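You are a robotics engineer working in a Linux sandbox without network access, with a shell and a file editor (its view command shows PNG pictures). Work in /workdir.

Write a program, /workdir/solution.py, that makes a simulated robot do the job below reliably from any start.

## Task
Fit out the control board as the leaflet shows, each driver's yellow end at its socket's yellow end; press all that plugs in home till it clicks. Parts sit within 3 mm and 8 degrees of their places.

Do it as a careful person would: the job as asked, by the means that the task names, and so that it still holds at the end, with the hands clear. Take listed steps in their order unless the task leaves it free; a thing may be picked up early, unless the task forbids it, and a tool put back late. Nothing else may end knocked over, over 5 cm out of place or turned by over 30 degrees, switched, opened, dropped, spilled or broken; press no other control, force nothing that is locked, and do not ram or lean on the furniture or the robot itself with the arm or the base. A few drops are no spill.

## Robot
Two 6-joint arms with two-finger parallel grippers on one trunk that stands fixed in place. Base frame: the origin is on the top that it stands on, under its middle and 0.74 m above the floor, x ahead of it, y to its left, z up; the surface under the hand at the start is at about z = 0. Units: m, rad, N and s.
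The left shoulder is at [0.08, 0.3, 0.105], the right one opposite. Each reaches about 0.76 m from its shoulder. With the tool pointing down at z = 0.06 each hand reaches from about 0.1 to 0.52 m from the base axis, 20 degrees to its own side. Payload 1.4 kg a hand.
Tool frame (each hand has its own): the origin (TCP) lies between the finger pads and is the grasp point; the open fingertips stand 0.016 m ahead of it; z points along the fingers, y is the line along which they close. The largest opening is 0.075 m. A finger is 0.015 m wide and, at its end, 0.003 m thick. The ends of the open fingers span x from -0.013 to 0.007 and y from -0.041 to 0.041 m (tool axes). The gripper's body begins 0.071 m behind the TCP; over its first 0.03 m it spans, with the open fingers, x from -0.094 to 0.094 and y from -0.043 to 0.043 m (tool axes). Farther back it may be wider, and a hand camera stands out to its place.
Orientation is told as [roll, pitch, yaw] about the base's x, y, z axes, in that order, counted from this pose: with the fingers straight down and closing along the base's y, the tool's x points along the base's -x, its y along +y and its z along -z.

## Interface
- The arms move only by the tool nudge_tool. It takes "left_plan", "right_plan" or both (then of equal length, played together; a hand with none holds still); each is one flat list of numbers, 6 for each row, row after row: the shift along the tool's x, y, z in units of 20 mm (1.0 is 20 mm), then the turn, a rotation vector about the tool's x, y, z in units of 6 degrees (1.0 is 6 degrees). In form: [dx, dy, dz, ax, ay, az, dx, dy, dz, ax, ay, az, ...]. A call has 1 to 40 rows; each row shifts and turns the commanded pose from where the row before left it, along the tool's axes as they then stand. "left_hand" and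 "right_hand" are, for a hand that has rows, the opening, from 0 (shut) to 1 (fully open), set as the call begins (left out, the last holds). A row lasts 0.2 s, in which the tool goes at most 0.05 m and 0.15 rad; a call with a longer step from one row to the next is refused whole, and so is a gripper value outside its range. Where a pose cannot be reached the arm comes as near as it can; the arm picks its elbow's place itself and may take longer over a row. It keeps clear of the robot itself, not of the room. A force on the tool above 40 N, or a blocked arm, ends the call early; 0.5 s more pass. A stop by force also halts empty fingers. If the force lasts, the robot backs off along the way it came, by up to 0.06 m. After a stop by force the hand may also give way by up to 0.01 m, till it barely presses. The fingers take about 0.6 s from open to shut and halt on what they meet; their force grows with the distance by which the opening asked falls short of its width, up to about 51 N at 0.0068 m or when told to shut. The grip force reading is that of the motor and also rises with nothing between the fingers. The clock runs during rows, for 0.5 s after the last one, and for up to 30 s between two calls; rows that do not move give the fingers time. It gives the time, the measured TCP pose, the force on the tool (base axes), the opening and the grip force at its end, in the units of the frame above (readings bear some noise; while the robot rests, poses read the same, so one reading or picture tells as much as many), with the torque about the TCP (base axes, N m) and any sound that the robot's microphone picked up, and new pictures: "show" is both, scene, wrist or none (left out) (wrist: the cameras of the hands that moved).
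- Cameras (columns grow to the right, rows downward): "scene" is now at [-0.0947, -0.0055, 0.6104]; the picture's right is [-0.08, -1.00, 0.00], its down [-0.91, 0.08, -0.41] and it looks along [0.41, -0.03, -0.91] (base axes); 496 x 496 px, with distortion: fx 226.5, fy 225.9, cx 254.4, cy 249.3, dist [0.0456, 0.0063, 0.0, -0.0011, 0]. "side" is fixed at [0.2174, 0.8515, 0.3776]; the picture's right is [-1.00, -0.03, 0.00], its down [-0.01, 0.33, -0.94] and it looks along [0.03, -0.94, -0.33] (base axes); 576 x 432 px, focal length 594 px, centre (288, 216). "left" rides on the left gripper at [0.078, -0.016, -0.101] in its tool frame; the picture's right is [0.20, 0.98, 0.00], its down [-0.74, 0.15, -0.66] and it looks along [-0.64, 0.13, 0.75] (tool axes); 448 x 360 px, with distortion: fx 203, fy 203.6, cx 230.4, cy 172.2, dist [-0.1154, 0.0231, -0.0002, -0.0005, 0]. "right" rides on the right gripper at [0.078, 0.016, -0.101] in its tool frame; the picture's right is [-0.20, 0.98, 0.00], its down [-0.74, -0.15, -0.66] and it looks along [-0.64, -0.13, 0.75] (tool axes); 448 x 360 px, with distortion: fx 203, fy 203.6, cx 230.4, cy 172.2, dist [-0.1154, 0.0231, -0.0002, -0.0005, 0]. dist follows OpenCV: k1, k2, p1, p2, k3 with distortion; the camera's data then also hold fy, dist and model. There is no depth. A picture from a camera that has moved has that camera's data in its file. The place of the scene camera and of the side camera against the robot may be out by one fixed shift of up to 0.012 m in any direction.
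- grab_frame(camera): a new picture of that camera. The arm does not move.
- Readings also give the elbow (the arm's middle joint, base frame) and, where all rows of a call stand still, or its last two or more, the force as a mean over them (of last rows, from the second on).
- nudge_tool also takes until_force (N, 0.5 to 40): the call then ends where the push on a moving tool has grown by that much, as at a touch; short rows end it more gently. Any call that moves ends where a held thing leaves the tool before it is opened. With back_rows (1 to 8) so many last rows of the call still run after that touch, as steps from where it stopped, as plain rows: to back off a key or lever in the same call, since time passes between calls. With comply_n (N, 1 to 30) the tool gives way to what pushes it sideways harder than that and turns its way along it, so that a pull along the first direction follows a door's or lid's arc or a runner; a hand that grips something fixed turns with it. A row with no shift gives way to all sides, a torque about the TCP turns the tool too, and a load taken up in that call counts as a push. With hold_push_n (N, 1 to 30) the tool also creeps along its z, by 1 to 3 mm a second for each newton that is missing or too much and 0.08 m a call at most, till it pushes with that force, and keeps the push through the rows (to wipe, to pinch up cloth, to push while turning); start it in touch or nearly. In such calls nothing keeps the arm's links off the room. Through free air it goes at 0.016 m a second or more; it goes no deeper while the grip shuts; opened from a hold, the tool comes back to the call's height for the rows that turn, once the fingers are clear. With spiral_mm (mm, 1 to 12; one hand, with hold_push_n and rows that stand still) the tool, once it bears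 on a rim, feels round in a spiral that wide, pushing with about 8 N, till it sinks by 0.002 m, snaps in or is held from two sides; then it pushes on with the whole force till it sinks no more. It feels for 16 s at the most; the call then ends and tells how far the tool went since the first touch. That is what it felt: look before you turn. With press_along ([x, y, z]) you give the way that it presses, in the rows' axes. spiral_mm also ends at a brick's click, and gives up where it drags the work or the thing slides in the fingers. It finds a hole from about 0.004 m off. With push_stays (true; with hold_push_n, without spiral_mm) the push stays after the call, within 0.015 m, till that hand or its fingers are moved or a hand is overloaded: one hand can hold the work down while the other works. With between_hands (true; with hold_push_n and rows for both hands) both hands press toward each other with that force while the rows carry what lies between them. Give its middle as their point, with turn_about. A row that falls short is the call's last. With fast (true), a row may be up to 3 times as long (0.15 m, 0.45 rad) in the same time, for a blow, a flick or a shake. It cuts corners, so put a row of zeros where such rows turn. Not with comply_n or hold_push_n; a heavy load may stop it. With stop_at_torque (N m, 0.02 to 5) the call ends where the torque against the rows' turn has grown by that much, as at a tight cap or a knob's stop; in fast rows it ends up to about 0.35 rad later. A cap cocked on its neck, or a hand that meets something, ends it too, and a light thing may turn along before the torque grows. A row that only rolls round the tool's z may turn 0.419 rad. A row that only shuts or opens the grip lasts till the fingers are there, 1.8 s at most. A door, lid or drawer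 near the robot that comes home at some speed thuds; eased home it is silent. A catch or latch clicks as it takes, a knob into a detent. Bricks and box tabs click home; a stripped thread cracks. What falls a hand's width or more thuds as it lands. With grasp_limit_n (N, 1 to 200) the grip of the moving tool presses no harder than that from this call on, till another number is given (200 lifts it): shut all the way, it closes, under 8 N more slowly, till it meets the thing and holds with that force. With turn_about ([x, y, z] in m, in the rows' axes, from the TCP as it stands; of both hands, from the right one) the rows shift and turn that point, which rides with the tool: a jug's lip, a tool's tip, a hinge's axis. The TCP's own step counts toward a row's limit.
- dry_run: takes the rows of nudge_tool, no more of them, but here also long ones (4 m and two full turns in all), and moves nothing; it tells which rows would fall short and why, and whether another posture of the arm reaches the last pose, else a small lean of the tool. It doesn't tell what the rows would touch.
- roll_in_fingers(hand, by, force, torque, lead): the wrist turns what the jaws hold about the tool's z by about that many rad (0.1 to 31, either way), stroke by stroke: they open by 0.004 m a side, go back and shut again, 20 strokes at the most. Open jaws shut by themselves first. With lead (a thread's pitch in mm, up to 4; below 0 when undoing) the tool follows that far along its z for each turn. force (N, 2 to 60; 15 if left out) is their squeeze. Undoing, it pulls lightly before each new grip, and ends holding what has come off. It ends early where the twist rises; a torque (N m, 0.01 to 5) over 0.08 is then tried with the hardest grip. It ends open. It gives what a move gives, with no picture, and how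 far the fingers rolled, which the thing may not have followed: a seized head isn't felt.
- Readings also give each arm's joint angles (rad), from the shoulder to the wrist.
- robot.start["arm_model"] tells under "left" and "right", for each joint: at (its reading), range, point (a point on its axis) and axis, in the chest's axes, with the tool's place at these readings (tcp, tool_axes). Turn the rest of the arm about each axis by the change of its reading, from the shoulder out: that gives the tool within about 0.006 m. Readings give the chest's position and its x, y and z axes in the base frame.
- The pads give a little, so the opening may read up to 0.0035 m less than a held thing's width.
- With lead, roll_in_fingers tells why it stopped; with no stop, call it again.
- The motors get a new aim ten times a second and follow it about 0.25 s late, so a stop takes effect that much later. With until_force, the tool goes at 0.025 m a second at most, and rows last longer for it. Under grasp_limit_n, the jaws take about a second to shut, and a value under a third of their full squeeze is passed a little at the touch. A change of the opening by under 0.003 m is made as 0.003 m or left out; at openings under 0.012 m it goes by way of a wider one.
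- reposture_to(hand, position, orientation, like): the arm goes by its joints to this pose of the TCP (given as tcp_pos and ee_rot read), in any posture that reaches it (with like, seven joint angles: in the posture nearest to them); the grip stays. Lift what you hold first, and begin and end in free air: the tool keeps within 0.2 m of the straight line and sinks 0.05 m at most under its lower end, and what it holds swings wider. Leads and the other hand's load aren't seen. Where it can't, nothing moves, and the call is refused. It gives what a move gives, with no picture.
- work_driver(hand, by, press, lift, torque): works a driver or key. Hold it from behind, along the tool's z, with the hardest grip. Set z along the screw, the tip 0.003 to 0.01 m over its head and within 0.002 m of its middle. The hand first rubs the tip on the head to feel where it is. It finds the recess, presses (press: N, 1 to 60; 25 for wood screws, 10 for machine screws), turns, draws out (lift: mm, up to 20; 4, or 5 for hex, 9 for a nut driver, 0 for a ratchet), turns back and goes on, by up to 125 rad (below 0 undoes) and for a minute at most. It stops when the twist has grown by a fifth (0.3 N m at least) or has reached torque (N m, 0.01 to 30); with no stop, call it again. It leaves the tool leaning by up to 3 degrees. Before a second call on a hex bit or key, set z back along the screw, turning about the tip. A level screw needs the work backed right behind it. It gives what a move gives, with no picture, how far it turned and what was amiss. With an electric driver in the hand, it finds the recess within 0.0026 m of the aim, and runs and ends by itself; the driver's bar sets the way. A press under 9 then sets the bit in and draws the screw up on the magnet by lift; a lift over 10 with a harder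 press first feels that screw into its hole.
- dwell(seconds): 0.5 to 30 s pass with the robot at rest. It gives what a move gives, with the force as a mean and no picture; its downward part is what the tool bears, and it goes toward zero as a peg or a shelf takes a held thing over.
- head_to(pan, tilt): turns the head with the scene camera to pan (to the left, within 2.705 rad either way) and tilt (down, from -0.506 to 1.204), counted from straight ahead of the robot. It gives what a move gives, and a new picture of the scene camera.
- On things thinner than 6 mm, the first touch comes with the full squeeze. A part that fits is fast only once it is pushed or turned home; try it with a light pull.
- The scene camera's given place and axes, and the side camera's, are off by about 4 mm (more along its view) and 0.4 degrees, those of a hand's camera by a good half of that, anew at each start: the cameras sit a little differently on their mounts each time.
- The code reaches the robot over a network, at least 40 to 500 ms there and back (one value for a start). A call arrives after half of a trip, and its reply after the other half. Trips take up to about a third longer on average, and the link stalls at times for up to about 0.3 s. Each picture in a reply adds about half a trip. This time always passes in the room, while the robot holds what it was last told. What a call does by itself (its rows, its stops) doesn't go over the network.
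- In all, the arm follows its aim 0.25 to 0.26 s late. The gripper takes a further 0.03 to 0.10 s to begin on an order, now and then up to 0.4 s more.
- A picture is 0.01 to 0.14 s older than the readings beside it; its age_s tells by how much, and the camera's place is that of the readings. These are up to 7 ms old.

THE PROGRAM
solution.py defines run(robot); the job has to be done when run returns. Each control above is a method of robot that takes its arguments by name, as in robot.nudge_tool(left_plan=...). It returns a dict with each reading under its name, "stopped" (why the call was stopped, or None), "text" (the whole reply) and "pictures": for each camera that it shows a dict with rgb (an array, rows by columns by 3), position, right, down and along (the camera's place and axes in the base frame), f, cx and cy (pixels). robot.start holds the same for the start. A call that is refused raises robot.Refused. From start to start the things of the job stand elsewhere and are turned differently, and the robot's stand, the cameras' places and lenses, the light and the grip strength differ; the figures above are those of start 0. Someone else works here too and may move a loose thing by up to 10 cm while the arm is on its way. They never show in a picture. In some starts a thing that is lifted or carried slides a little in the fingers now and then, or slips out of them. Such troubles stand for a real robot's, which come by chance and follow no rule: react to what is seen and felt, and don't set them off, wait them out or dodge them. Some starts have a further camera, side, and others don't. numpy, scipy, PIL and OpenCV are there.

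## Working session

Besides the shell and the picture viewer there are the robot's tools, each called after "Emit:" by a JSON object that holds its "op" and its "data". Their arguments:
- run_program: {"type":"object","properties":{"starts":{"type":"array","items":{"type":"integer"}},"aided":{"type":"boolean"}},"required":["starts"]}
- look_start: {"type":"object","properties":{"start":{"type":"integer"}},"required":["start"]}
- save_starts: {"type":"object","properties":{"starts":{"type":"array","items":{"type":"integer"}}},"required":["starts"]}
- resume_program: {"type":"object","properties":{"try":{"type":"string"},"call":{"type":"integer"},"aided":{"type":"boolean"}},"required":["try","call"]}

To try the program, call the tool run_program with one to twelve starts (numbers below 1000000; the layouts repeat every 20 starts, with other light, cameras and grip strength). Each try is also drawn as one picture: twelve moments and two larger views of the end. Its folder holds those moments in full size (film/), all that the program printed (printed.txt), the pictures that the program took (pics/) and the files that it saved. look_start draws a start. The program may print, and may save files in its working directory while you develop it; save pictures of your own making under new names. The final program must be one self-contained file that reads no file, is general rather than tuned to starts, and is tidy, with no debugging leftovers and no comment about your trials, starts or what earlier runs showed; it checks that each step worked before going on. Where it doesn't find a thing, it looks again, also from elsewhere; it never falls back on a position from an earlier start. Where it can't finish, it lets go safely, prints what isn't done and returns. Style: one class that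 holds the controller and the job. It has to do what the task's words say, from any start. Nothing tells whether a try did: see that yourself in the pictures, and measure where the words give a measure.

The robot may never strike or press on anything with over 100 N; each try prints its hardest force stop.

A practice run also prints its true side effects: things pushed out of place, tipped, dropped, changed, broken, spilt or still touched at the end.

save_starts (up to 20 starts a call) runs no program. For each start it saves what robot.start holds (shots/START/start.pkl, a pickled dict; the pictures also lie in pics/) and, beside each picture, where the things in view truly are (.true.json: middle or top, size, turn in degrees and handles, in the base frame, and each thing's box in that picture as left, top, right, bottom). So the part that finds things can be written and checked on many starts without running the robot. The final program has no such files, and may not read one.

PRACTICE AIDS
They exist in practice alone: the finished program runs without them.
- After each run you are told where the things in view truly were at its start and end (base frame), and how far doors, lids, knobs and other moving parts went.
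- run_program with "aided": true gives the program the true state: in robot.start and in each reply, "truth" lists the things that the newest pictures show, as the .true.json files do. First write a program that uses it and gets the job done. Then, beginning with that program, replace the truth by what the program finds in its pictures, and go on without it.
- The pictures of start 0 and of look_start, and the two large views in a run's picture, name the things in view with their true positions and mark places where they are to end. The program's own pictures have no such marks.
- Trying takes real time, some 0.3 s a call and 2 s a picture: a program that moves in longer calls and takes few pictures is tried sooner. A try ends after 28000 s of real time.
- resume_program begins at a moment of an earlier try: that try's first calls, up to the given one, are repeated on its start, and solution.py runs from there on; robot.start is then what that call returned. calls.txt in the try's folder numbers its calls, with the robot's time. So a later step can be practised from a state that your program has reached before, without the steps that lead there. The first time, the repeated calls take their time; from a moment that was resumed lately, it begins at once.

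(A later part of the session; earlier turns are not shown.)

```bash
cd /workdir; sed -n 520,925p built.py
```

```text
    flat = cv2.undistortPointsIter(px.reshape(-1, 1, 2), lens.K, lens.dist, None, None, (1, 12, 0))
    return np.concatenate([flat.reshape(px.shape), np.ones(px.shape[:-1] + (1,))], -1)


def pixels(lens, P):
    depth = np.maximum(P[..., 2], 1e-3)
    x, y = P[..., 0] / depth, P[..., 1] / depth
    r2 = np.minimum(x * x + y * y, lens.widest ** 2)
    k1, k2, p1, p2, k3 = lens.dist
    gain = 1 + r2 * (k1 + r2 * (k2 + r2 * k3))
    return np.stack([lens.K[0, 0] * (x * gain + p2 * r2) + lens.K[0, 2],
                     lens.K[1, 1] * (y * gain + p1 * r2) + lens.K[1, 2]], -1)


def in_picture(lens, px, border=0):
    return ((px >= border) & (px <= np.subtract(lens.size, 1 + border))).all(-1)


def flow(lens, P, pivot):
    """Pixels of camera points, and how they move with a twist about the pivot."""
    px = pixels(lens, P)
    return px, np.moveaxis(pixels(lens, carry(twist(np.eye(6) * 1e-4, pivot), P)) - px, 0, -1) / 1e-4


def window_of(lens, P, pad):
    px = pixels(lens, P)
    return np.clip([px.min(0) - pad, px.max(0) + pad + 1], 0, lens.size).astype(int)


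def crop(image, window, fine=1):
    (x0, y0), (x1, y1) = window * fine
    return image[y0:y1, x0:x1]


def blur(image, sigma):
    return cv2.GaussianBlur(image, (0, 0), sigma).reshape(image.shape) if sigma > 0 else image


def halved(image):
    small = cv2.resize(image, (image.shape[1] // 2, image.shape[0] // 2), interpolation=cv2.INTER_AREA)
    return small.reshape(small.shape[:2] + image.shape[2:])


def render(lens, window, shape, X, others=()):
    """Keys and inverse depth of a shape at double density; other shapes hide it. X leads into the camera's frame."""
    U, V = (crop(g, window, 2) for g in lens.rays[2])
    nearness, keys = np.zeros(U.shape, F32), np.zeros(U.shape, np.uint8)
    for rank, (body, Y) in enumerate([(shape, X), *others]):
        if rank == 1:
            screen = np.where(nearness > 0, nearness * (1 + 0.001 * nearness), np.inf)
        verts = carry(Y, body.verts)
        px = pixels(lens, verts)
        low, high = np.minimum.reduceat(px, body.firsts), np.maximum.reduceat(px, body.firsts)
        pad = 1 + np.minimum(((high - low).max(1, keepdims=True) / 45) ** 2, 200)
        boxes = np.clip(2 * (np.stack([low - pad, high + pad + 1], 1) - window[0]), 0, U.shape[::-1]).astype(int)
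        shown = (boxes[:, 1] > boxes[:, 0]).all(1) & (np.maximum.reduceat(verts[:, 2], body.firsts) > 0.01)
        for k in np.flatnonzero(shown):
            p, box = body.pieces[k], boxes[k]
            normals = p.normals @ Y[:3, :3].T
            d = p.offsets + normals @ Y[:3, 3]
            planes = (normals / np.where(abs(d) < 1e-9, 1e-9, d)[:, None]).astype(F32)
            u, v, far = crop(U, box), crop(V, box), crop(screen if rank else nearness, box).copy()
            near, ids = np.full(u.shape, np.inf, F32), np.ones(u.shape, np.uint8)
            for a, front, key in zip(planes, d < 0, p.ids):
                w = a[0] * u + a[1] * v + a[2]
                if not front:
                    np.maximum(far, w, out=far)
                    continue
                if not rank:
                    np.copyto(ids, key, where=w < near)
                np.minimum(near, w, out=near)
            hit = (near > far) & (d < 0).any()
            np.copyto(crop(keys, box), ids, where=hit)
            if not rank:
                np.copyto(crop(nearness, box), near, where=hit)
    return keys, nearness


# ---------------------------------------------------------------- fitting a shape to a picture

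def filled_in(values, weight, sigma):
    """A smooth estimate of the values from the weighted pixels, taken from farther off where there are none."""
    rows, cols = weight.shape
    sums = blur(np.concatenate([values * weight[..., None], weight[..., None]], -1), sigma)
    wide = cv2.resize(blur(cv2.resize(sums, (cols // 3 + 1, rows // 3 + 1)), sigma), (cols, rows))
    sums = sums + 0.02 * wide + 1e-4 * wide.mean((0, 1))
    return sums[..., :-1] / (sums[..., -1:] + 1e-12)


def compare(view, shape, X, others, pivot, soft):
    """Normal equations for the twist that brings the drawn shape onto the picture; shades are fitted along."""
    lens, sigma = view.lens, np.hypot(view.blur, soft)
    window = window_of(lens, carry(X, shape.verts), 6 + 3 * soft)
    if np.diff(window, axis=0).min() < 8:
        return None
    keys, nearness = render(lens, window, shape, X, others)
    shown = np.flatnonzero(np.bincount(keys.ravel(), minlength=3)[2:]) + 2
    cover = np.stack([blur(halved((keys == k).astype(F32)), sigma) for k in (0, 1, *shown)], -1)
    back, known, cover = cover[..., 0], np.clip(1 - 8 * cover[..., 1], 0, 1), cover[..., 2:]
    image = blur(crop(view.rgb, window), soft)
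    moments = np.concatenate([image, (image * image).sum(-1, keepdims=True)], -1)
    ground = filled_in(moments, known * (back > 0.97), 1.5 + soft)
    unrest, ground = np.maximum(ground[..., 3] - (ground[..., :3] ** 2).sum(-1), 0), ground[..., :3]
    weight = known * (back < 0.97) / (1 + back * back * unrest / 300)
    used = weight > 0
    if (used & (back < 0.5)).sum() < 12:
        return None

    a, y, trust, paints = cover[used], (image - back[..., None] * ground)[used], weight[used], shape.colours[shown]
    gain = ((a @ paints * y).sum() + 1) / (((a @ paints) ** 2).sum() + 1)
    stiffness = 1.5 + 15 * soft
    for _ in range(2):
        aw = a.T * trust
        colours = np.linalg.solve(aw @ a + stiffness * np.eye(len(shown)), aw @ y + stiffness * gain * paints)
        trust = weight[used] / (1 + ((y - a @ colours) ** 2).sum(1) / 1500)
    drawn = cover @ colours.astype(F32) + back[..., None] * ground
    rest = image - drawn
    for k in np.flatnonzero((weight[used] @ a > 150) & (soft < 1)):
        drawn += cover[..., k, None] * filled_in(rest, known * cover[..., k] ** 4 + F32(1e-6), 3 + soft)
    rest = image - drawn
    error = (rest * rest).sum(-1)

    gx, gy = (cv2.Sobel(drawn, -1, *d, ksize=1) / 2 for d in ((1, 0), (0, 1)))
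    noise = 60 + 0.02 * (gx * gx + gy * gy).sum(-1)
    near = cv2.dilate(nearness, np.ones((int(4 * sigma + 2) | 1,) * 2, np.uint8))[1::2, 1::2]
    used &= near > 0
    u, v = (crop(g, window)[used][:, None] for g in lens.rays[1])
    near, stretch, gx, gy = near[used][:, None], crop(lens.stretch, window)[used], gx[used], gy[used]
    gu, gv = gx * stretch[:, :1] + gy * stretch[:, 2:3], gx * stretch[:, 1:2] + gy * stretch[:, 3:]
    pull = -np.stack([gu, gv, -gu * u - gv * v], -1) * near[..., None]
    lever = np.stack([u, v, 1 + 0 * u], -1) / near[..., None] - pivot
    J = np.concatenate([pull, np.cross(lever, pull)], -1).reshape(-1, 6)
    Jw = J.T * np.repeat((weight / (noise + blur(error, 1.0)))[used], 3)
    info, pull = Jw @ J, Jw @ rest[used].ravel()
    # Neighbouring pixels err alike, so no fit is believed to better than a part of a pixel.
    sharpness = np.trace(info[:2, :2]) / 2 * (norm(pivot) / lens.f) ** 2
    scale = 1 / (4 + sharpness * (shape.blunt * (1 + soft)) ** 2)
    misfit, plain = np.log1p(error / noise), np.log1p(((image - blur(image, 1.5 + soft)) ** 2).sum(-1) / 60)
    return Record(info=info * scale, pull=pull * scale, cost=float((weight * misfit).sum() / weight.sum()),
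                  edges=float((known * (back < 0.995) * (plain - misfit)).sum()))


def align(view, shape, X, others, belief, softs):
    """The pose near X that best fits both the picture and the belief, with the last normal equations."""
    firmness, fit = np.linalg.inv(belief.cov), None
    for soft, steps in softs:
        for _ in range(steps):
            fit = compare(view, shape, X, others, belief.pivot, soft)
            if fit is None:
                return None
            fit.X = X
            step = np.linalg.solve(fit.info + firmness, fit.pull - firmness @ gap(X, belief.X, belief.pivot))
            X = twist(1.4 * step, belief.pivot) @ X
            if step @ fit.info @ step < 0.3:
                break
    return fit


def align_all(shots, shape, X, softs, tilt=0.4):
    """Fits a shape in the base frame to several pictures, each of whose cameras may be slightly off."""
    firm, loose = np.linalg.inv(scatter(0.0008, 0.005)), np.linalg.inv(scatter(0.008, [tilt, tilt, 0.4]))
    start, poses = X, [X] * len(shots)
    for soft in softs:
        pivot, terms = carry(X, shape.middle), []
        total, pull = loose.copy(), -loose @ gap(X, start, pivot)
        for shot, Y in zip(shots, poses):
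            fit = compare(shot.view, shape, shot.into @ Y, shot.others, carry(shot.into, pivot), soft)
            axes, off = np.kron(np.eye(2), shot.into[:3, :3]), gap(Y, X, pivot)
            info, own = (axes.T @ fit.info @ axes, fit.pull @ axes) if fit else (0 * firm, 0 * off)
            give = np.linalg.inv(info + firm)
            total += firm @ give @ info
            pull += firm @ give @ (own + info @ off)
            terms.append((give, own - firm @ off))
        step = np.linalg.solve(total, pull)
        poses = [twist(1.4 * give @ (own + firm @ step), pivot) @ Y for (give, own), Y in zip(terms, poses)]
        X = twist(1.4 * step, pivot) @ X
    return X, poses


def traits(rgb):
    grey = rgb.mean(-1, keepdims=True)
    return np.concatenate([(rgb[..., :2] - rgb[..., 1:]) * (110 / (grey + 35)), 45 * np.log(grey + 18)], -1)


def outline(lens, shape, X, others):
    """Points of a shape where its paints are seen to end, in its own frame, and their normals in the picture."""
    window = window_of(lens, carry(X, shape.verts), 4)
    if np.diff(window, axis=0).min() < 4:
        return [], []
    keys, nearness = render(lens, window, shape, X, others)
    masks = shape.named[keys]
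    free = cv2.erode((keys != 1).astype(np.uint8), np.ones((5, 5), np.uint8), borderValue=0) > 0
    inner = cv2.erode(masks, cv2.getStructuringElement(cv2.MORPH_CROSS, (3, 3))).reshape(masks.shape)
    edge = np.nonzero((masks > inner) & free[..., None])
    normals = -unit(np.stack([slope[edge] for slope in np.gradient(blur(masks, 1.5), axis=(1, 0))], -1) + 1e-9)
    px = (np.c_[edge[1], edge[0]] + 0.5 + 0.5 * normals) / 2 - 0.5 + window[0]
    return (carry(inv(X), rays_of(lens, px) / nearness[edge[:2]][:, None]), normals) if len(px) else ([], [])


def trace(view, shape, others, belief, rng):
    """The pose within the belief at which a shape's outline lies best on the picture's edges, whatever its shading."""
    look, firmness, best, cov = traits(view.rgb), np.linalg.inv(belief.cov), np.zeros(6), 2 * belief.cov
    for soft, count in ((1.5, 2400), (1.0, 1200), (0.6, 1000), (0.4, 800), (0.4, 800)):
        points, normals = outline(view.lens, shape, twist(best, belief.pivot) @ belief.X, others)
        length = len(points) / 2
        if length < 20:
            return None
        points, normals = points[::len(points) // 150 + 1], normals[::len(points) // 150 + 1]
        tries = np.r_[[best], rng.multivariate_normal(best, cov, count, method='eigh')]
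        px = pixels(view.lens, carry(twist(tries, belief.pivot) @ belief.X, points)).astype(F32)
        slope = sum(cv2.remap(slope, px, None, cv2.INTER_LINEAR) * n[:, None]
                    for slope, n in zip(np.gradient(blur(look, soft), axis=(1, 0)), normals.T.astype(F32)))
        strength = np.log1p((slope * slope).sum(-1) / 4)
        score = strength.mean(1) - 0.01 * (tries @ firmness * tries).sum(1)
        top = np.argsort(-score)[:count // 40]
        best = tries[top[0]]
        cov = (tries[top] - best).T @ (tries[top] - best) / len(top) + belief.cov / 500
    X = twist(tries[top[:5]].mean(0), belief.pivot) @ belief.X
    J = np.einsum('ni,nij->nj', normals, flow(view.lens, carry(X, points), belief.pivot)[1])
    weight = np.minimum(strength[top[0]] / 4, 1) ** 2 / len(points) / (0.15 ** 2 + 4 / length)
    return Record(X=X, score=score[top[0]] - 0.012 * best @ firmness @ best, length=length,
                  info=J.T * weight @ J, pull=np.zeros(6))


def peak_offset(before, at, after):
    return (before - after) / (2 * (before - 2 * at + after) - 1e-9)


def lock(view, shape, X, others, cov, pivot, reach):
    """Moves a large shape onto the picture by matching patches round its marks; tells how many of how many agree."""
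    lens = view.lens
    keys, _ = render(lens, np.array([(0, 0), lens.size]), shape, X, others)
    colours = shape.colours * np.array([1 if k[1] in (5, -1) else 0.6 for k in shape.keys], F32)[:, None]
    hidden, want = halved((keys == 1).astype(F32)), traits(blur(halved(colours[keys]), 0.8))
    have = cv2.copyMakeBorder(traits(blur(view.rgb, 0.5)), *[reach] * 4, cv2.BORDER_REPLICATE)
    marks, found, tried = carry(X, shape.marks), [], 0
    for mark, px in zip(marks, pixels(lens, marks)):
        if mark[2] < 0.03 or not in_picture(lens, px, 3):
            continue
        window = window_of(lens, mark[None], np.clip(0.015 * lens.f / mark[2], 5, 22))
        if crop(hidden, window).mean() > 0.1:
            continue
        tried += 1
        match = cv2.matchTemplate(crop(have, window + [[0], [2 * reach]]), crop(want, window), cv2.TM_CCOEFF_NORMED)
        j, i = np.unravel_index(match.argmax(), match.shape)
        if match[j, i] > 0.4 and 0 < i < 2 * reach and 0 < j < 2 * reach:
            offset = i + peak_offset(*match[j, i - 1:i + 2]), j + peak_offset(*match[j - 1:j + 2, i])
            found.append([*mark, *(px + offset - reach)])
    if len(found) < 3:
        return X, 0, tried
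    marks, seen = np.hsplit(np.array(found), [3])
    px, J = flow(lens, marks, pivot)
    firmness = np.linalg.inv(cov)
    picks = np.random.default_rng(0).random((150, len(marks))).argsort()[:, :3]
    At = J[picks].reshape(-1, 6, 6).transpose(0, 2, 1)
    steps = np.linalg.solve(At @ At.transpose(0, 2, 1) + firmness, At @ (seen - px)[picks].reshape(-1, 6, 1))[..., 0]
    error = ((seen - px - np.einsum('nij,kj->kni', J, steps)) ** 2).sum(-1)
    step = steps[np.argmin(np.minimum(error, 6).sum(1) + 0.3 * (steps @ firmness * steps).sum(1))]
    for _ in range(5):
        px, J = flow(lens, carry(twist(step, pivot), marks), pivot)
        error = ((seen - px) ** 2).sum(-1)
        Jw = J / (1 + error[:, None, None] / 1.5) ** 2
        step += np.linalg.solve(np.einsum('nij,nik->jk', Jw, J) + firmness,
                                np.einsum('nij,ni->j', Jw, seen - px) - firmness @ step)
    return twist(step, pivot) @ X, int((error < 2).sum()), tried


# ---------------------------------------------------------------- finding a shape by its colours

def unlikeness(look, colour, shadow):
    """How unlike the traits of each pixel are to a colour, lit or in shadow at some cost; from 0 to 2.5."""
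    least = 2.5
    for shade, cost in ((np.array(colour), 0), (np.multiply(colour, [0.5, 0.44, 0.37]) + [7, 5, 3], shadow)):
        own = traits(shade.astype(F32))
        vivid = np.r_[own[:2] - 11, 0]
        spread = np.diag([3.3, 3.3, 12]) ** 2 + np.outer(vivid, vivid) / 20
        off = (look - own) @ np.linalg.cholesky(np.linalg.inv(spread)).astype(F32)
        least = np.minimum(least, cost + 1.2 * np.log1p((off * off).sum(-1) / 3))
    return least


def evidence(rgb, paints, grounds):
    """How much each pixel speaks for each paint rather than for one of the background colours."""
    look = traits(rgb)
    ground = np.min([unlikeness(look, colour, 0.8) for colour in grounds], 0)
    signs = np.stack([ground - unlikeness(look, PAINT[paint], 0.2) for paint in paints], -1)
    if 'steel' in paints:  # It mirrors the other paints.
        steel = signs[..., paints.index('steel')]
        np.maximum(steel, signs.max(-1) - 0.4, out=steel)
    return signs


def grounds_round(view, spot, radius):
    """The main colours in a ring round a camera point."""
    ring = spin(Z_AXIS, np.arange(48) * np.pi / 24)[:, None, :, 0] * radius * np.array([1.05, 1.2, 1.35, 1.5])[:, None]
    px = np.clip(pixels(view.lens, spot + ring @ facing(spot).T), 0, np.subtract(view.lens.size, 1)).astype(int)
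    samples = view.rgb[px[..., 1], px[..., 0]].reshape(-1, 3)
    cv2.setRNGSeed(0)
    _, labels, colours = cv2.kmeans(samples, 4, None, (1, 8, 0), 2, cv2.KMEANS_PP_CENTERS)
    return colours[np.bincount(labels.ravel(), minlength=4) > 0.12 * len(samples)] + 1


def stencils_of(shape, size=28, count=160):
    """Where a shape's paints show from many sides."""
    if shape.stencils is None:
        cell = 2.15 * shape.radius / size
        lens = lens_of(0.2 / cell, 0.2 / cell, size / 2 - 0.5, size / 2 - 0.5, np.zeros(5), (size, size))
        k = np.arange(count)
        sides = np.swapaxes(spin(Z_AXIS, k * 2.399963) @ spin(Y_AXIS, np.arccos(1 - (2 * k + 1) / count)), 1, 2)
        window = np.array([(0, 0), lens.size])
        keys = [render(lens, window, shape, pose(R, 0.2 * Z_AXIS - R @ shape.middle))[0] for R in sides]
        masks = np.array([halved(shape.named[k]).ravel() for k in keys])
        shape.stencils = Record(size=size, cell=cell, sides=sides, masks=masks)
    return shape.stencils


def guesses(view, shape, spot, grounds, up, keep, turns=24, slack=6):
    """Likely poses of a shape whose middle is near a camera point; those that lie flat are favoured."""
    stencils = stencils_of(shape)
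    size, wide = stencils.size, stencils.size + 2 * slack
    steps = (np.arange(wide) - wide / 2 + 0.5) * stencils.cell
    plane = np.stack([*np.meshgrid(steps, steps), np.zeros((wide, wide))], -1).reshape(-1, 3)
    rolls = facing(spot) @ spin(Z_AXIS, np.arange(turns) * 2 * np.pi / turns)
    points = carry(pose(rolls, spot), plane).reshape(-1, 3)
    window = window_of(view.lens, points, 2)
    if np.diff(window, axis=0).min() < 4:
        return []
    signs = evidence(crop(view.rgb, window), shape.names, grounds) * crop(view.open, window)[..., None]
    signs = blur(signs, 0.5 * stencils.cell * view.lens.f / norm(spot))
    px = (pixels(view.lens, points) - window[0]).astype(F32).reshape(-1, wide, 2)
    patches = np.stack([cv2.remap(s.copy(), px, None, cv2.INTER_LINEAR) for s in np.moveaxis(signs, -1, 0)], -1)
    patches = patches.reshape(turns, wide, wide, -1)
    shifts = np.array([(i, j) for i in range(0, 2 * slack + 1, 2) for j in range(0, 2 * slack + 1, 2)])
    scores = np.stack([patches[:, j:j + size, i:i + size].reshape(turns, -1) @ stencils.masks.T for i, j in shifts])
    offsets = np.pad(shifts[scores.argmax(0)] - slack, [(0, 0), (0, 0), (0, 1)]) * stencils.cell
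    centres = carry(pose(rolls, spot), offsets)
    R, scores = (rolls[:, None] @ stencils.sides).reshape(-1, 3, 3), scores.max(0).ravel()
    scores = scores + 0.15 * abs(scores.max()) * abs(up @ R).max(1) ** 8
    found = []
    for _ in range(keep):
        k = scores.argmax()
        found.append(pose(R[k], centres.reshape(-1, 3)[k] - R[k] @ shape.middle))
        for twin in shape.twins:
            scores[(R * (R[k] @ twin[:3, :3])).sum((1, 2)) > 1 + 2 * np.cos(0.6)] = -np.inf
    return found


def merit(view, shape, X, others, grounds, reach=0):
    """The best shift of a shape in the picture within reach, the evidence for it, and the pixels it covers."""
    window = window_of(view.lens, carry(X, shape.verts), 2)
    if np.diff(window, axis=0).min() < 4:
        return X, 0, 0
    masks = halved(shape.named[render(view.lens, window, shape, X, others)[0]])
    wide = window + [[-reach], [reach]]
    inside = np.clip(wide, 0, view.lens.size)
    signs = evidence(crop(view.rgb, inside), shape.names, grounds) * crop(view.open, inside)[..., None]
    signs = np.pad(signs, [*abs(wide - inside).T[::-1], (0, 0)])
    match = sum(cv2.matchTemplate(signs[..., k], masks[..., k], cv2.TM_CCORR) for k in range(masks.shape[-1]))
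    j, i = np.unravel_index(match.argmax(), match.shape)
    middle = carry(X, shape.middle)
    ray = rays_of(view.lens, pixels(view.lens, middle) + (i - reach, j - reach))
    return shifted(X, unit(ray) * norm(middle) - middle), float(match[j, i]), float(masks.sum())


PLAN_CELL, PLAN_LOW, PLAN_HIGH = 0.003, np.array([0, -0.7]), np.array([0.8, 0.7])


def plan_pixels(view, camera, height):
    """For the cells of a level grid over the table: their pixels, and whether the picture shows them."""
    x, y = np.meshgrid(*map(np.arange, PLAN_LOW, PLAN_HIGH, [PLAN_CELL] * 2))
    P = carry(inv(camera), np.stack([x, y, np.full(x.shape, height)], -1).reshape(-1, 3)).reshape(x.shape + (3,))
    px = pixels(view.lens, P).astype(F32)
    shown = in_picture(view.lens, px, 1) & (norm(P[..., :2]) < view.lens.widest * P[..., 2])
    return px * shown[..., None], shown * cv2.remap(view.open, px * shown[..., None], None, cv2.INTER_LINEAR)


def plan_of(views, height, paints, grounds):
    """The evidence for each paint on a level grid, as the mean over pictures given with their cameras."""
    total, weight = 0, 0.05
    for view, camera in views:
        px, shown = plan_pixels(view, camera, height)
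        signs = evidence(cv2.remap(view.rgb, px, None, cv2.INTER_LINEAR), paints, grounds)
        total, weight = total + signs * shown[..., None], weight + shown[..., None]
    return (total / weight).astype(F32)


def plan_search(plan, shape, paints, yaws, lying=np.eye(3)):
    """For each turn about the vertical: how well a shape's top view fits the plan at best, and its pose there."""
    size = 2 * int(shape.radius / PLAN_CELL) + 3
    lens = lens_of(5 / PLAN_CELL, 5 / PLAN_CELL, size // 2, size // 2, np.zeros(5), (size, size))
    top_view = pose(DOWN @ lying, 5 * Z_AXIS - DOWN @ lying @ shape.middle)
    masks = halved(shape.named[render(lens, np.array([(0, 0), lens.size]), shape, top_view)[0]])[:, ::-1]
    found = []
    for yaw in yaws:
        turn = cv2.getRotationMatrix2D((size // 2, size // 2), -np.degrees(yaw), 1)
        turned = [cv2.warpAffine(masks[..., shape.names.index(paint)], turn, (size, size)) for paint in paints]
        match = sum(cv2.filter2D(plan[..., k], -1, mask, borderType=cv2.BORDER_CONSTANT)
                    for k, mask in enumerate(turned))
        j, i = np.unravel_index(match.argmax(), match.shape)
        R = spin(Z_AXIS, yaw) @ lying
        origin = PLAN_LOW + np.array([i, j]) * PLAN_CELL - (R @ shape.middle)[:2]
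        found.append((float(match[j, i]), pose(R, [*origin, -(shape.verts @ R[2]).min()])))
    return sorted(found, key=lambda f: -f[0])


# ---------------------------------------------------------------- the controller and the job
```

```bash
cd /workdir; sed -n 925,1350p built.py
```

```text
# ---------------------------------------------------------------- the controller and the job

# Errors of an arm in the filter's state: joint offsets, their drift with posture, sag per N m, camera mount, base.
OFFSET, DRIFT, SAG, MOUNT, BASE = (np.arange(k, min(k + 6, 27)) for k in range(0, 27, 6))
DRIFT_SIZE = 0.0025
ARM_ERRORS = np.r_[np.radians([0.8, 0.7, 0.9, 4, 2.2, 3.2]), [DRIFT_SIZE] * 6, np.array([1, 1, 1.5, 3, 5, 5]) * 1e-3,
                   [0.0028] * 3, [0.003] * 3, [0.0025] * 3]
USUAL_SAG = np.array([0, 0.5, 1.5, 3.5, 2, 0]) * 1e-3
FIRST = {'left': 0, 'right': 27, 'scene': 54, 'things': 60}
ON_TABLE = scatter([0.01, 0.01, 1e-4], [5e-4, 5e-4, 0.05])


def arm_scatter(hand):
    """Covariance of an arm's errors: whatever its joints' offsets are, its readings are nearly right at home."""
    home = joints_for(hand, pose(DOWN, [0.4, 0.3 * SIDE[hand], 0.12]))[0]
    mix = np.diag(ARM_ERRORS)
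    mix[BASE, :6] = (tool_at(hand, home) - tool_at(hand, home + mix[:6, :6] / 100))[:, :3, 3].T * 100
    return mix @ mix.T


class Setback(Exception):
    """A step did not work; the caller may try it again."""


JOINT_WEIGHTS = np.array([1, 1, 1, 0.7, 0.7, 0.45])
REST = {hand: np.array([0.35 * SIDE[hand], -0.6, 1.75, 1.3, 0, 0]) for hand in HANDS}
STILL, BACKING, LEVEL_STRAIN = [0.0] * 6, 4, 0.1


def bent(hand, q, bend):
    """Aims that lie beyond a posture by a bend, or by as much of it as the arm takes without halting."""
    far = norm((tool_at(hand, q + bend) - tool_at(hand, q))[:3, 3])
    return np.clip(q + bend / max(1, far / LEVEL_STRAIN), JOINT_LOW + 0.02, JOINT_HIGH - 0.02)


GROUNDS = [PAINT[name] for name in ('wood', 'grain', 'ply', 'paper')]
PLAN_X, PLAN_Y = np.meshgrid(*map(np.arange, PLAN_LOW, PLAN_HIGH, [PLAN_CELL] * 2))


SIGNS = dict(blue=1, red=1, scarlet=1, green=1, orange=1, purple=1, yellow=1, black=0.5, ivory=0.25)
QUARTER_TURNS = turn_of(np.concatenate([spin(Z_AXIS, k * np.pi / 2) @ facing(np.r_[np.eye(3), -np.eye(3)])
                                        for k in range(4)]))
BEDS = [PAINT[name] for name in ('wood', 'grain', 'ply', 'pink')]
BOARD_BEDS = BEDS + [PAINT[name] for name in ('pcb', 'terminal', 'black', 'case', 'yellow', 'cream', 'steel')]


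def lying(shape, X):
    """How like a pose is to one in which the shape usually lies, from 0 to 1."""
    return max(0, (shape.ups @ X[2, :3]).max()) ** 20


def alike(a, b):
    return a.shape is b.shape and any(norm(turn_of((inv(a.X) @ b.X @ twin)[:3, :3])) < 0.5 for twin in a.shape.twins)


def distinct(ideas):
    """The best idea of each sort, the best first."""
    ideas = sorted(ideas, key=lambda idea: -idea.value)
    return [idea for k, idea in enumerate(ideas) if not any(alike(idea, better) for better in ideas[:k])]


SLACK, LEAST_OPENING = 0.006, 0.013
GRASP_DEPTHS = [3.5, 4.5, 6, 8, 10.5, 14, 19]


def grasps_of(shape):
    """Ways to hold a part: the tool's pose in its frame, the width, the middle and the area of the contact."""
    low, high = shape.corners.min(1), shape.corners.max(1)
    cell, rows = max(MM, shape.radius / 50), []
    for axis in (1, 2) if shape.kind == 'bridge' else (0, 1):
        y = np.eye(3)[axis]
        steps = [np.arange(a + cell / 2, b, cell) if k != axis else [0]
                 for k, (a, b) in enumerate(zip(low.min(0), high.max(0)))]
        points = np.stack(np.meshgrid(*steps), -1).reshape(-1, 3)
        inside = (((points[:, None] > low) & (points[:, None] < high)) | (y > 0)).all(-1)
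        faces = np.array([np.where(inside, reach, -1).max(1) for reach in (high[:, axis], -low[:, axis])])
        body = inside[:, low[:, 2] >= 0].any(1)
        for z in spin(y, np.arange(24) * np.pi / 12) @ np.roll(y, 1):
            for R in (np.c_[np.cross(way, z), way, z] for way in (y, -y)):
                P = points @ R
                (x0, _, z0), x1 = P[body].min(0), P[body, 0].max()
                if shape.kind == 'bridge':
                    z0 = P[body & (abs(points[:, 0]) < 0.02), 2].min()
                across, depth = np.meshgrid(np.linspace(-1, 1, 5) * min((x1 - x0) / 4, 0.02), GRASP_DEPTHS)
                origins = np.c_[across.ravel() + (x0 + x1) / 2, np.zeros(depth.size), z0 + depth.ravel() * MM] - TIP
                x, back = P[:, 0] - origins[:, :1], TIP[2] - (P[:, 2] - origins[:, 2:])
                under = (back > 0) & (x < 0.0068) & (x > -0.0034 - 0.89 * back)
                reach = np.where(under, faces[:, None], -1).max(-1)
                pads = under & body & (abs(back - 0.0125) < 0.0105) & (x > -0.014)
                touch = pads & (faces[:, None] > reach[..., None] - 0.0012)
                area = touch.sum(-1).min(0) * (cell / MM) ** 2
                for k in np.flatnonzero((area > 14) & (reach.sum(0) < 0.06)):
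                    offset = y * (reach[0, k] - reach[1, k]) / 2
                    contact = points[touch[0, k]].mean(0) + offset
                    rows.append((pose(R, R @ origins[k] + offset), reach[:, k].sum(), contact, area[k]))
    G, width, contact, area = map(np.array, zip(*rows))
    firm = 25 / area + 10 * abs(contact[:, 0]) * (shape.kind == 'bridge')
    return Record(G=G, width=width, give=0.0045 + 0 * width, contact=contact, firm=firm, cost=firm,
                  luck=np.random.default_rng(0).random(len(G)))


def some(grasps, which, extra=0):
    """A choice of grasps, with more cost."""
    return Record(**{key: values[which] + (extra if key == 'cost' else 0) for key, values in vars(grasps).items()})


def cheapest(grasps):
    return grasps.cost.min(initial=np.inf)


def backed(M, distance):
    return M @ pose(p=-distance * Z_AXIS)


def wide_of(width):
    return np.maximum(width + SLACK, LEAST_OPENING)


def pinch_cost(room, enough):
    """The cost of passing something with little room."""
    return np.maximum(1 - room / enough, 0) ** 2


IN_FINGERS = scatter([0.0012, 0.0004, 0.0012], [0.025, 0.07, 0.025])
SLIPS = {None: scatter([0.004, 0.004, 0.0003], [0.03, 0.03, 0.15]),
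         'board': scatter([0.0015, 0.0015, 0.004], [0.1, 0.1, 0.06]),
         **dict.fromkeys(HANDS, scatter([0.003, 0.0003, 0.003], [0.02, 0.2, 0.02]))}
SOFTS = [(1.2, 4), (0.5, 3), (0, 4)]
PLAIN = ('stick', 'relay')


def support(fit, miss, cov):
    """The log likelihood of a fit, if the belief that it misses has this covariance."""
    pull, firm = fit.pull + fit.info @ miss, np.eye(6) + cov @ fit.info
    return (pull @ np.linalg.solve(firm, cov @ pull) - np.linalg.slogdet(firm)[1]) / 2


SEARCH_GRID = np.stack(np.meshgrid(*[np.arange(-16, 17) * 0.00025] * 2), -1)
PLAY = dict(driver=1.1, fuse=1.1, relay=1, radio=0.7, stick=0.7, bridge=0.8)
IN_MOUTH, HOME, MOST_STRAIN, SKEWED = 0.003, 0.002, 0.15, 0.12 * Y_AXIS
FEELING = np.array([0, 0, -4.0])
PLUG_FORCES, HOME_FORCES, BRIDGE_FORCES = ([10, 14, 18, 22], [14, 18, 22, 26]), [12, 18, 22, 26], [8, 13]
# Pitch, yaw and force with which a level plug is rocked home.
ROCKING = [(0, 0, 8), (0, 0, 12), (0, 0, 15), (0.1, 0, 17), (-0.1, 0, 17), (0, 0.07, 18), (0, -0.07, 18),
           (0.16, 0, 19), (-0.16, 0, 19), (0, 0, 19)]


TOO_AWKWARD = 12
TROUBLES = (Setback, ValueError, LookupError, cv2.error)


class Job:
    """Holds what is known about the robot and the table, moves the arms and fits the parts."""

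    def __init__(self, robot):
        self.robot = robot
        self.rng = np.random.default_rng(0)
        self.lenses, self.lens, self.gains, self.things, self.shunned = {}, {}, {}, [], []
        self.state = np.zeros(FIRST['things'])
        self.cov = np.diag(np.r_[np.zeros(FIRST['scene']), [0.008] * 3, [0.007] * 3] ** 2)
        for hand in HANDS:
            cells = slice(FIRST[hand], FIRST[hand] + len(ARM_ERRORS))
            self.cov[cells, cells] = arm_scatter(hand)
        self.mounts = {h: inv(tool_reading(robot.start, h)) @ camera_reading(robot.start['pictures'][h]) for h in HANDS}
        self.q, self.opening, self.aims, self.fences, self.hints, self.clicks, self.backer = {}, {}, {}, [], [], 0, None
        self.balls = {hand: hand_balls(hand, (0.006, 0.014, 0.035)) for hand in HANDS}
        self.close_balls = {hand: hand_balls(hand, (0.004, 0.016, 0.05)) for hand in HANDS}
        self.note(robot.start)
        self.board, self.leaflet = self.add('control board', board_shape()), self.add('leaflet', leaflet_shape())
        self.trays = {hand: self.add('parts board', parts_board_shape(hand)) for hand in HANDS}
        self.steps = leaflet_steps()
        self.parts = [self.add(step.shape.kind, step.shape) for step in self.steps]

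    # ------------------------------------------------------------ the filter

    def add(self, name, shape, **more):
        thing = Record(name=name, shape=shape, X=None, holder=None, cells=np.arange(6) + len(self.state), **more)
        self.state, self.cov = np.pad(self.state, (0, 6)), np.pad(self.cov, (0, 6))
        self.things.append(thing)
        return thing

    def place(self, thing, X, cov, holder=None):
        """Starts the estimate of a thing anew, in the frame of the table or of the hand or board that holds it."""
        thing.X, thing.holder = X, holder
        self.cov[thing.cells], self.cov[:, thing.cells] = 0, 0
        self.loosen(thing, cov)

    def loosen(self, thing, cov):
        self.cov[np.ix_(thing.cells, thing.cells)] += cov

    def note(self, reply):
        """Takes in the readings of a reply."""
        self.reply = reply
        self.clicks += any(sound in str(reply.get('heard')) for sound in ('snap', 'click'))
        for hand in HANDS:
            q = joints_for(hand, tool_reading(reply, hand))[0]
            moved = norm(q - self.q.get(hand, q))
            if moved > 0.002:
                kept, cells = 0.96 * np.exp(-moved / 0.8), FIRST[hand] + DRIFT
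                self.state[cells] *= kept
                self.cov[cells] *= kept
                self.cov[:, cells] *= kept
                self.cov[cells, cells] += (1 - kept ** 2) * DRIFT_SIZE ** 2
            self.q[hand], self.opening[hand] = q, reply[hand + '_gripper_width']

    def joint_errors(self, hand, q, state):
        e = state[..., FIRST[hand]:]
        return e[..., OFFSET] + e[..., DRIFT] + (e[..., SAG] + USUAL_SAG) * gravity_torques(hand, q)

    def links(self, hand, q, state=None):
        """Where the links and the tool truly are at these joint readings."""
        state = self.state if state is None else state
        return shifted(link_frames(hand, q + self.joint_errors(hand, q, state)), state[..., None, FIRST[hand] + BASE])

    def tool(self, hand, state=None):
        return self.links(hand, self.q[hand], state)[..., -1, :, :]

    def joints(self, hand, M):
        """The joint readings at which the tool truly is at these poses, and their room to the limits."""
        true, room = joints_for(hand, shifted(M, -self.state[FIRST[hand] + BASE]))
        q = true - self.joint_errors(hand, true - self.joint_errors(hand, true, self.state), self.state)
        return q, np.minimum(room, joint_room(q))

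    def mount(self, hand, state):
        return twist(state[..., FIRST[hand] + MOUNT], self.mounts[hand][:3, 3]) @ self.mounts[hand]

    def camera(self, view, state=None):
        """The frame in which a measurement is made: that of a picture's camera, or the control board's for a touch."""
        state = self.state if state is None else state
        if view is self.board:
            return self.where(self.board, state)
        if view.name == 'scene':
            return twist(state[..., FIRST['scene']:FIRST['things']], view.given[:3, 3]) @ view.given
        return self.links(view.name, view.q[view.name], state)[..., -1, :, :] @ self.mount(view.name, state)

    def where(self, thing, state=None):
        """A thing's pose in the base frame."""
        X = thing.X
        if state is not None and len(thing.cells):
            X = twist(state[..., thing.cells], carry(X, thing.shape.middle)) @ X
        if thing.holder is None:
            return X
        return (self.tool(thing.holder, state) if thing.holder in HANDS else self.where(self.board, state)) @ X

    def middle(self, thing):
        return carry(self.where(thing), thing.shape.middle)

    def belief(self, thing, view, state=None, pivot=None):
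        """A thing's pose as a camera should see it, how that depends on the state, and how sure it is."""
        state = self.state if state is None else state
        cells = np.unique(np.r_[:FIRST['things'], self.board.cells, thing.cells])
        states = np.tile(state, (len(cells) + 1, 1))
        states[np.arange(len(cells)) + 1, cells] += 1e-4
        X = inv(self.camera(view, states)) @ self.where(thing, states)
        pivot = carry(X[0], thing.shape.middle) if pivot is None else pivot
        J = np.zeros((6, len(state)))
        J[:, cells] = gap(X[1:], X[0], pivot).T / 1e-4
        return Record(X=X[0], pivot=pivot, J=J, cov=J @ self.cov @ J.T + 1e-10 * np.eye(6))

    def fuse(self, thing, view, fit, pivot):
        """Updates the whole state with the fit of one thing in one picture."""
        state = self.state
        for _ in range(3):
            belief = self.belief(thing, view, state, pivot)
            miss = gap(fit.X, belief.X, pivot) + belief.J @ (state - self.state)
            gain = self.cov @ belief.J.T @ np.linalg.inv(np.eye(6) + fit.info @ belief.cov)
            state = self.state + gain @ (fit.pull + fit.info @ miss)
        self.cov -= gain @ fit.info @ belief.J @ self.cov
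        self.state, self.cov = state, (self.cov + self.cov.T) / 2
        for other in self.things:
            if other.X is not None:
                other.X = twist(state[other.cells], carry(other.X, other.shape.middle)) @ other.X
            state[other.cells] = 0

    # ------------------------------------------------------------ pictures

    def view_of(self, name, picture):
        """A picture at full and at half size."""
        views, rgb = [], picture['rgb'].astype(F32) * self.gains.get(name, F32(1))
        for k in (1, 2):
            optics = (picture['f'] / k, picture.get('fy', picture['f']) / k, (picture['cx'] + 0.5) / k - 0.5,
                      (picture['cy'] + 0.5) / k - 0.5, tuple(picture.get('dist', [0] * 5)), rgb.shape[1::-1])
            if optics not in self.lenses:
                self.lenses[optics] = lens_of(*optics)
            views.append(Record(name=name, rgb=rgb, lens=self.lenses[optics], blur=0.65 if k == 1 else 0.4,
                                given=camera_reading(picture), q=dict(self.q), opening=dict(self.opening),
                                open=np.ones(rgb.shape[:2], F32)))
            rgb = halved(rgb)
        views[0].half, self.lens[name] = views[1], views[0].lens
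        return views[0]

    def balance(self, name, picture):
        """Sets a camera's colour gains so that the wood in its picture has its usual colour."""
        view = self.masked(self.view_of(name, picture))
        px, shown = plan_pixels(view, self.camera(view), 0)
        near = (shown > 0.99)[60:-60, 35:190]
        rgb = cv2.remap(view.rgb, px, None, cv2.INTER_LINEAR)[60:-60, 35:190][near]
        wood = rgb[(rgb[:, 0] > 1.05 * rgb[:, 1]) & (rgb[:, 1] > 1.1 * rgb[:, 2]) & (rgb[:, 0] > 70)]
        self.gains[name] = (np.array(PAINT['wood']) / np.median(wood, 0)).astype(F32)

    def masked(self, view, thing=None, things=None):
        """The view with what the robot and known things cover marked as not open."""
        others = self.others(view, thing, things)
        keys, _ = render(view.half.lens, np.array([(0, 0), view.half.lens.size]), BACKDROP, np.eye(4), others)
        covered = cv2.dilate((keys == 1).astype(np.uint8), np.ones((3, 3), np.uint8))
        view.open = 1 - cv2.resize(covered.astype(F32), view.lens.size)
        return view

    def arm_shapes(self, hand, view=None):
        """An arm and its hand as they stand now, or as they stood for a picture."""
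        frames = self.links(hand, (view or self).q[hand])
        return list(zip(ARM_SHAPES, frames)) + [(hand_shape(hand, (view or self).opening[hand]), frames[-1])]

    def others(self, view, thing=None, things=None):
        """What may hide a thing in a picture, in the camera's frame."""
        shapes = [(t.shape, shifted(self.where(t), -0.003 * Z_AXIS * (t in self.trays.values())))
                  for t in (self.things if things is None else things) if t is not thing and t.X is not None]
        shapes += self.arm_shapes('left', view) + self.arm_shapes('right', view)
        into = inv(self.camera(view))
        return [(shape, into @ X) for shape, X in shapes]

    def sight_fingers(self, view):
        """Learns how the camera sits on its hand from the fingers in its picture."""
        hand = view.name
        fingers = Record(shape=hand_shape(hand, self.opening[hand]), X=np.eye(4), holder=hand, cells=np.arange(0))
        belief = self.belief(fingers, view)
        fit = align(view.half, fingers.shape, belief.X, [], belief, [(4, 10), (2, 8), (0.8, 4)])
        fit = fit and align(view, fingers.shape, fit.X, [], belief, [(0, 6)])
        if fit:
            self.fuse(fingers, view, fit, belief.pivot)

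    def sight_large(self, thing, view):
        """Measures one of the boards in a picture; tells whether it is there, or None if little of it shows."""
        belief, others, shape = self.belief(thing, view), self.others(view, thing), thing.shape
        px, J = flow(view.lens, carry(belief.X, shape.marks), belief.pivot)
        shown = in_picture(view.lens, px, 5) & (carry(belief.X, shape.marks)[:, 2] > 0.03)
        if shown.sum() < 3:
            return None
        doubt = np.sqrt(np.einsum('nij,jk,nik->n', J, belief.cov, J)[shown].max())
        X = belief.X
        if doubt > 3:
            X = lock(view.half, shape, X, others, belief.cov, belief.pivot, int(min(doubt + 3, 26)))[0]
        X, agree, tried = lock(view, shape, X, others, belief.cov + scatter(0.001, 0.005), belief.pivot, 8)
        seen = agree >= min(5, 1 + len(shape.marks) // 4, 3 if doubt < 4 and 2 * agree >= tried else 5)
        glimpsed = thing is self.board and 2 < tried <= 8 and doubt < 6
        if seen or glimpsed:
            start, softs = (X, [(0, 4)]) if seen else (belief.X, [(1, 5), (0, 5)])
            fit = align(view, shape, start, others, belief, softs)
        if not (seen or glimpsed) or not fit:
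            return False if tried > 8 else None
        miss = gap(fit.X, belief.X, belief.pivot)
        surprise = miss @ np.linalg.solve(belief.cov, miss)
        if not seen and (fit.cost > 1.25 or surprise > 8):
            return False
        self.loosen(thing, ON_TABLE / 10 * (surprise > 15))
        self.fuse(thing, view, fit, belief.pivot)
        return seen or None

    # ------------------------------------------------------------ moving

    def held(self, hand):
        return next((t for t in self.things if t.holder == hand), None)

    def walls(self, hand=None, without=()):
        """All that a hand must keep clear of; with no hand, the same without the arms."""
        shapes = [(TABLE, np.eye(4)), (STAND, np.eye(4))] + self.fences
        shapes += self.arm_shapes(OTHER[hand]) if hand else []
        shapes += [(t.shape, self.where(t)) for t in self.things
                   if t.X is not None and t not in without and t.holder not in set(HANDS) - {OTHER.get(hand)}]
        return joined([walls_of(*shape) for shape in shapes])

    def room(self, hand, q, walls, opening=None, load=True, beyond=0.03):
        """How far an arm, its hand and its load stay off the walls at these joint readings."""
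        frames, balls, part = self.links(hand, q), self.balls[hand], self.held(hand)
        points, radii = balls.points + balls.sides * (self.opening[hand] if opening is None else opening), balls.radii
        if load and part:
            points, radii = np.r_[points, carry(part.X, part.shape.skin)], np.pad(radii, (0, len(part.shape.skin)))
        room = clearance(walls, carry(frames[..., -1, :, :], points), radii, beyond)
        for link, centres, radius in ARM_BALLS:
            room = np.minimum(room, clearance(walls, carry(frames[..., link, :, :], centres), radius, beyond))
        camera = carry(inv(frames[..., 1, :, :]) @ frames[..., -1, :, :], self.mounts[hand][:3, 3])
        return np.minimum(room, norm(camera - np.clip(camera, 0, UPPER_ARM * Z_AXIS)) - 0.07)

    def nudge(self, hand, rows=STILL, opening=None, **options):
        if opening is not None:
            options[hand + '_hand'] = float(np.clip(opening / FULL_OPENING, 0, 1))
        try:
            self.note(self.robot.nudge_tool(**{hand + '_plan': np.ravel(rows).tolist()}, **options))
        except self.robot.Refused as refusal:
            raise Setback(f'a move was refused: {refusal}')
        for part in filter(None, map(self.held, HANDS)):
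            if self.opening[part.holder] < 0.0003:
                part.X = part.holder = None
                raise Setback(f'the {part.name} has slipped out of the fingers')
        return self.reply

    def follow(self, hand, q, **options):
        """Moves along joint readings that begin with the present ones; tells why it stopped early, if it did."""
        rows = rows_for(tool_at(hand, q))
        for first in range(0, len(rows), 40):
            stopped = self.nudge(hand, rows[first:first + 40], **options)['stopped']
            if stopped:
                return stopped
        return None

    def exert(self, hand, path, force=0):
        """Leads the joints' aims along a path, beyond what the tool touches. A backing hand meets the force."""
        backer, options = self.backer, {}
        if backer and backer.hand in self.aims:
            aim = bent(backer.hand, backer.touch, max(force - 3, BACKING) * backer.bend)
            aims = np.linspace(self.aims[backer.hand], aim, len(path))
            options[backer.hand + '_plan'] = rows_for(tool_at(backer.hand, aims)).ravel().tolist()
            self.aims[backer.hand] = aims[-1]
        self.aims[hand] = path[-1]
        stopped = self.follow(hand, path, **options)
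        if stopped:
            self.aims = {pressing: self.q[pressing] for pressing in self.aims}
        return stopped

    def leg(self, hand, start, end, step=0.04, turn=0.14):
        """Joint readings on the straight way between two postures, near enough to each other to be rows."""
        rows = rows_for(tool_at(hand, np.linspace(start, end, 11)))
        count = 10 * max(norm(rows[:, :3]).max() * 0.02 / step, norm(rows[:, 3:]).max() * np.radians(6) / turn)
        return np.linspace(start, end, int(count) + 2)

    def route(self, hand, goal, margin=0.022):
```

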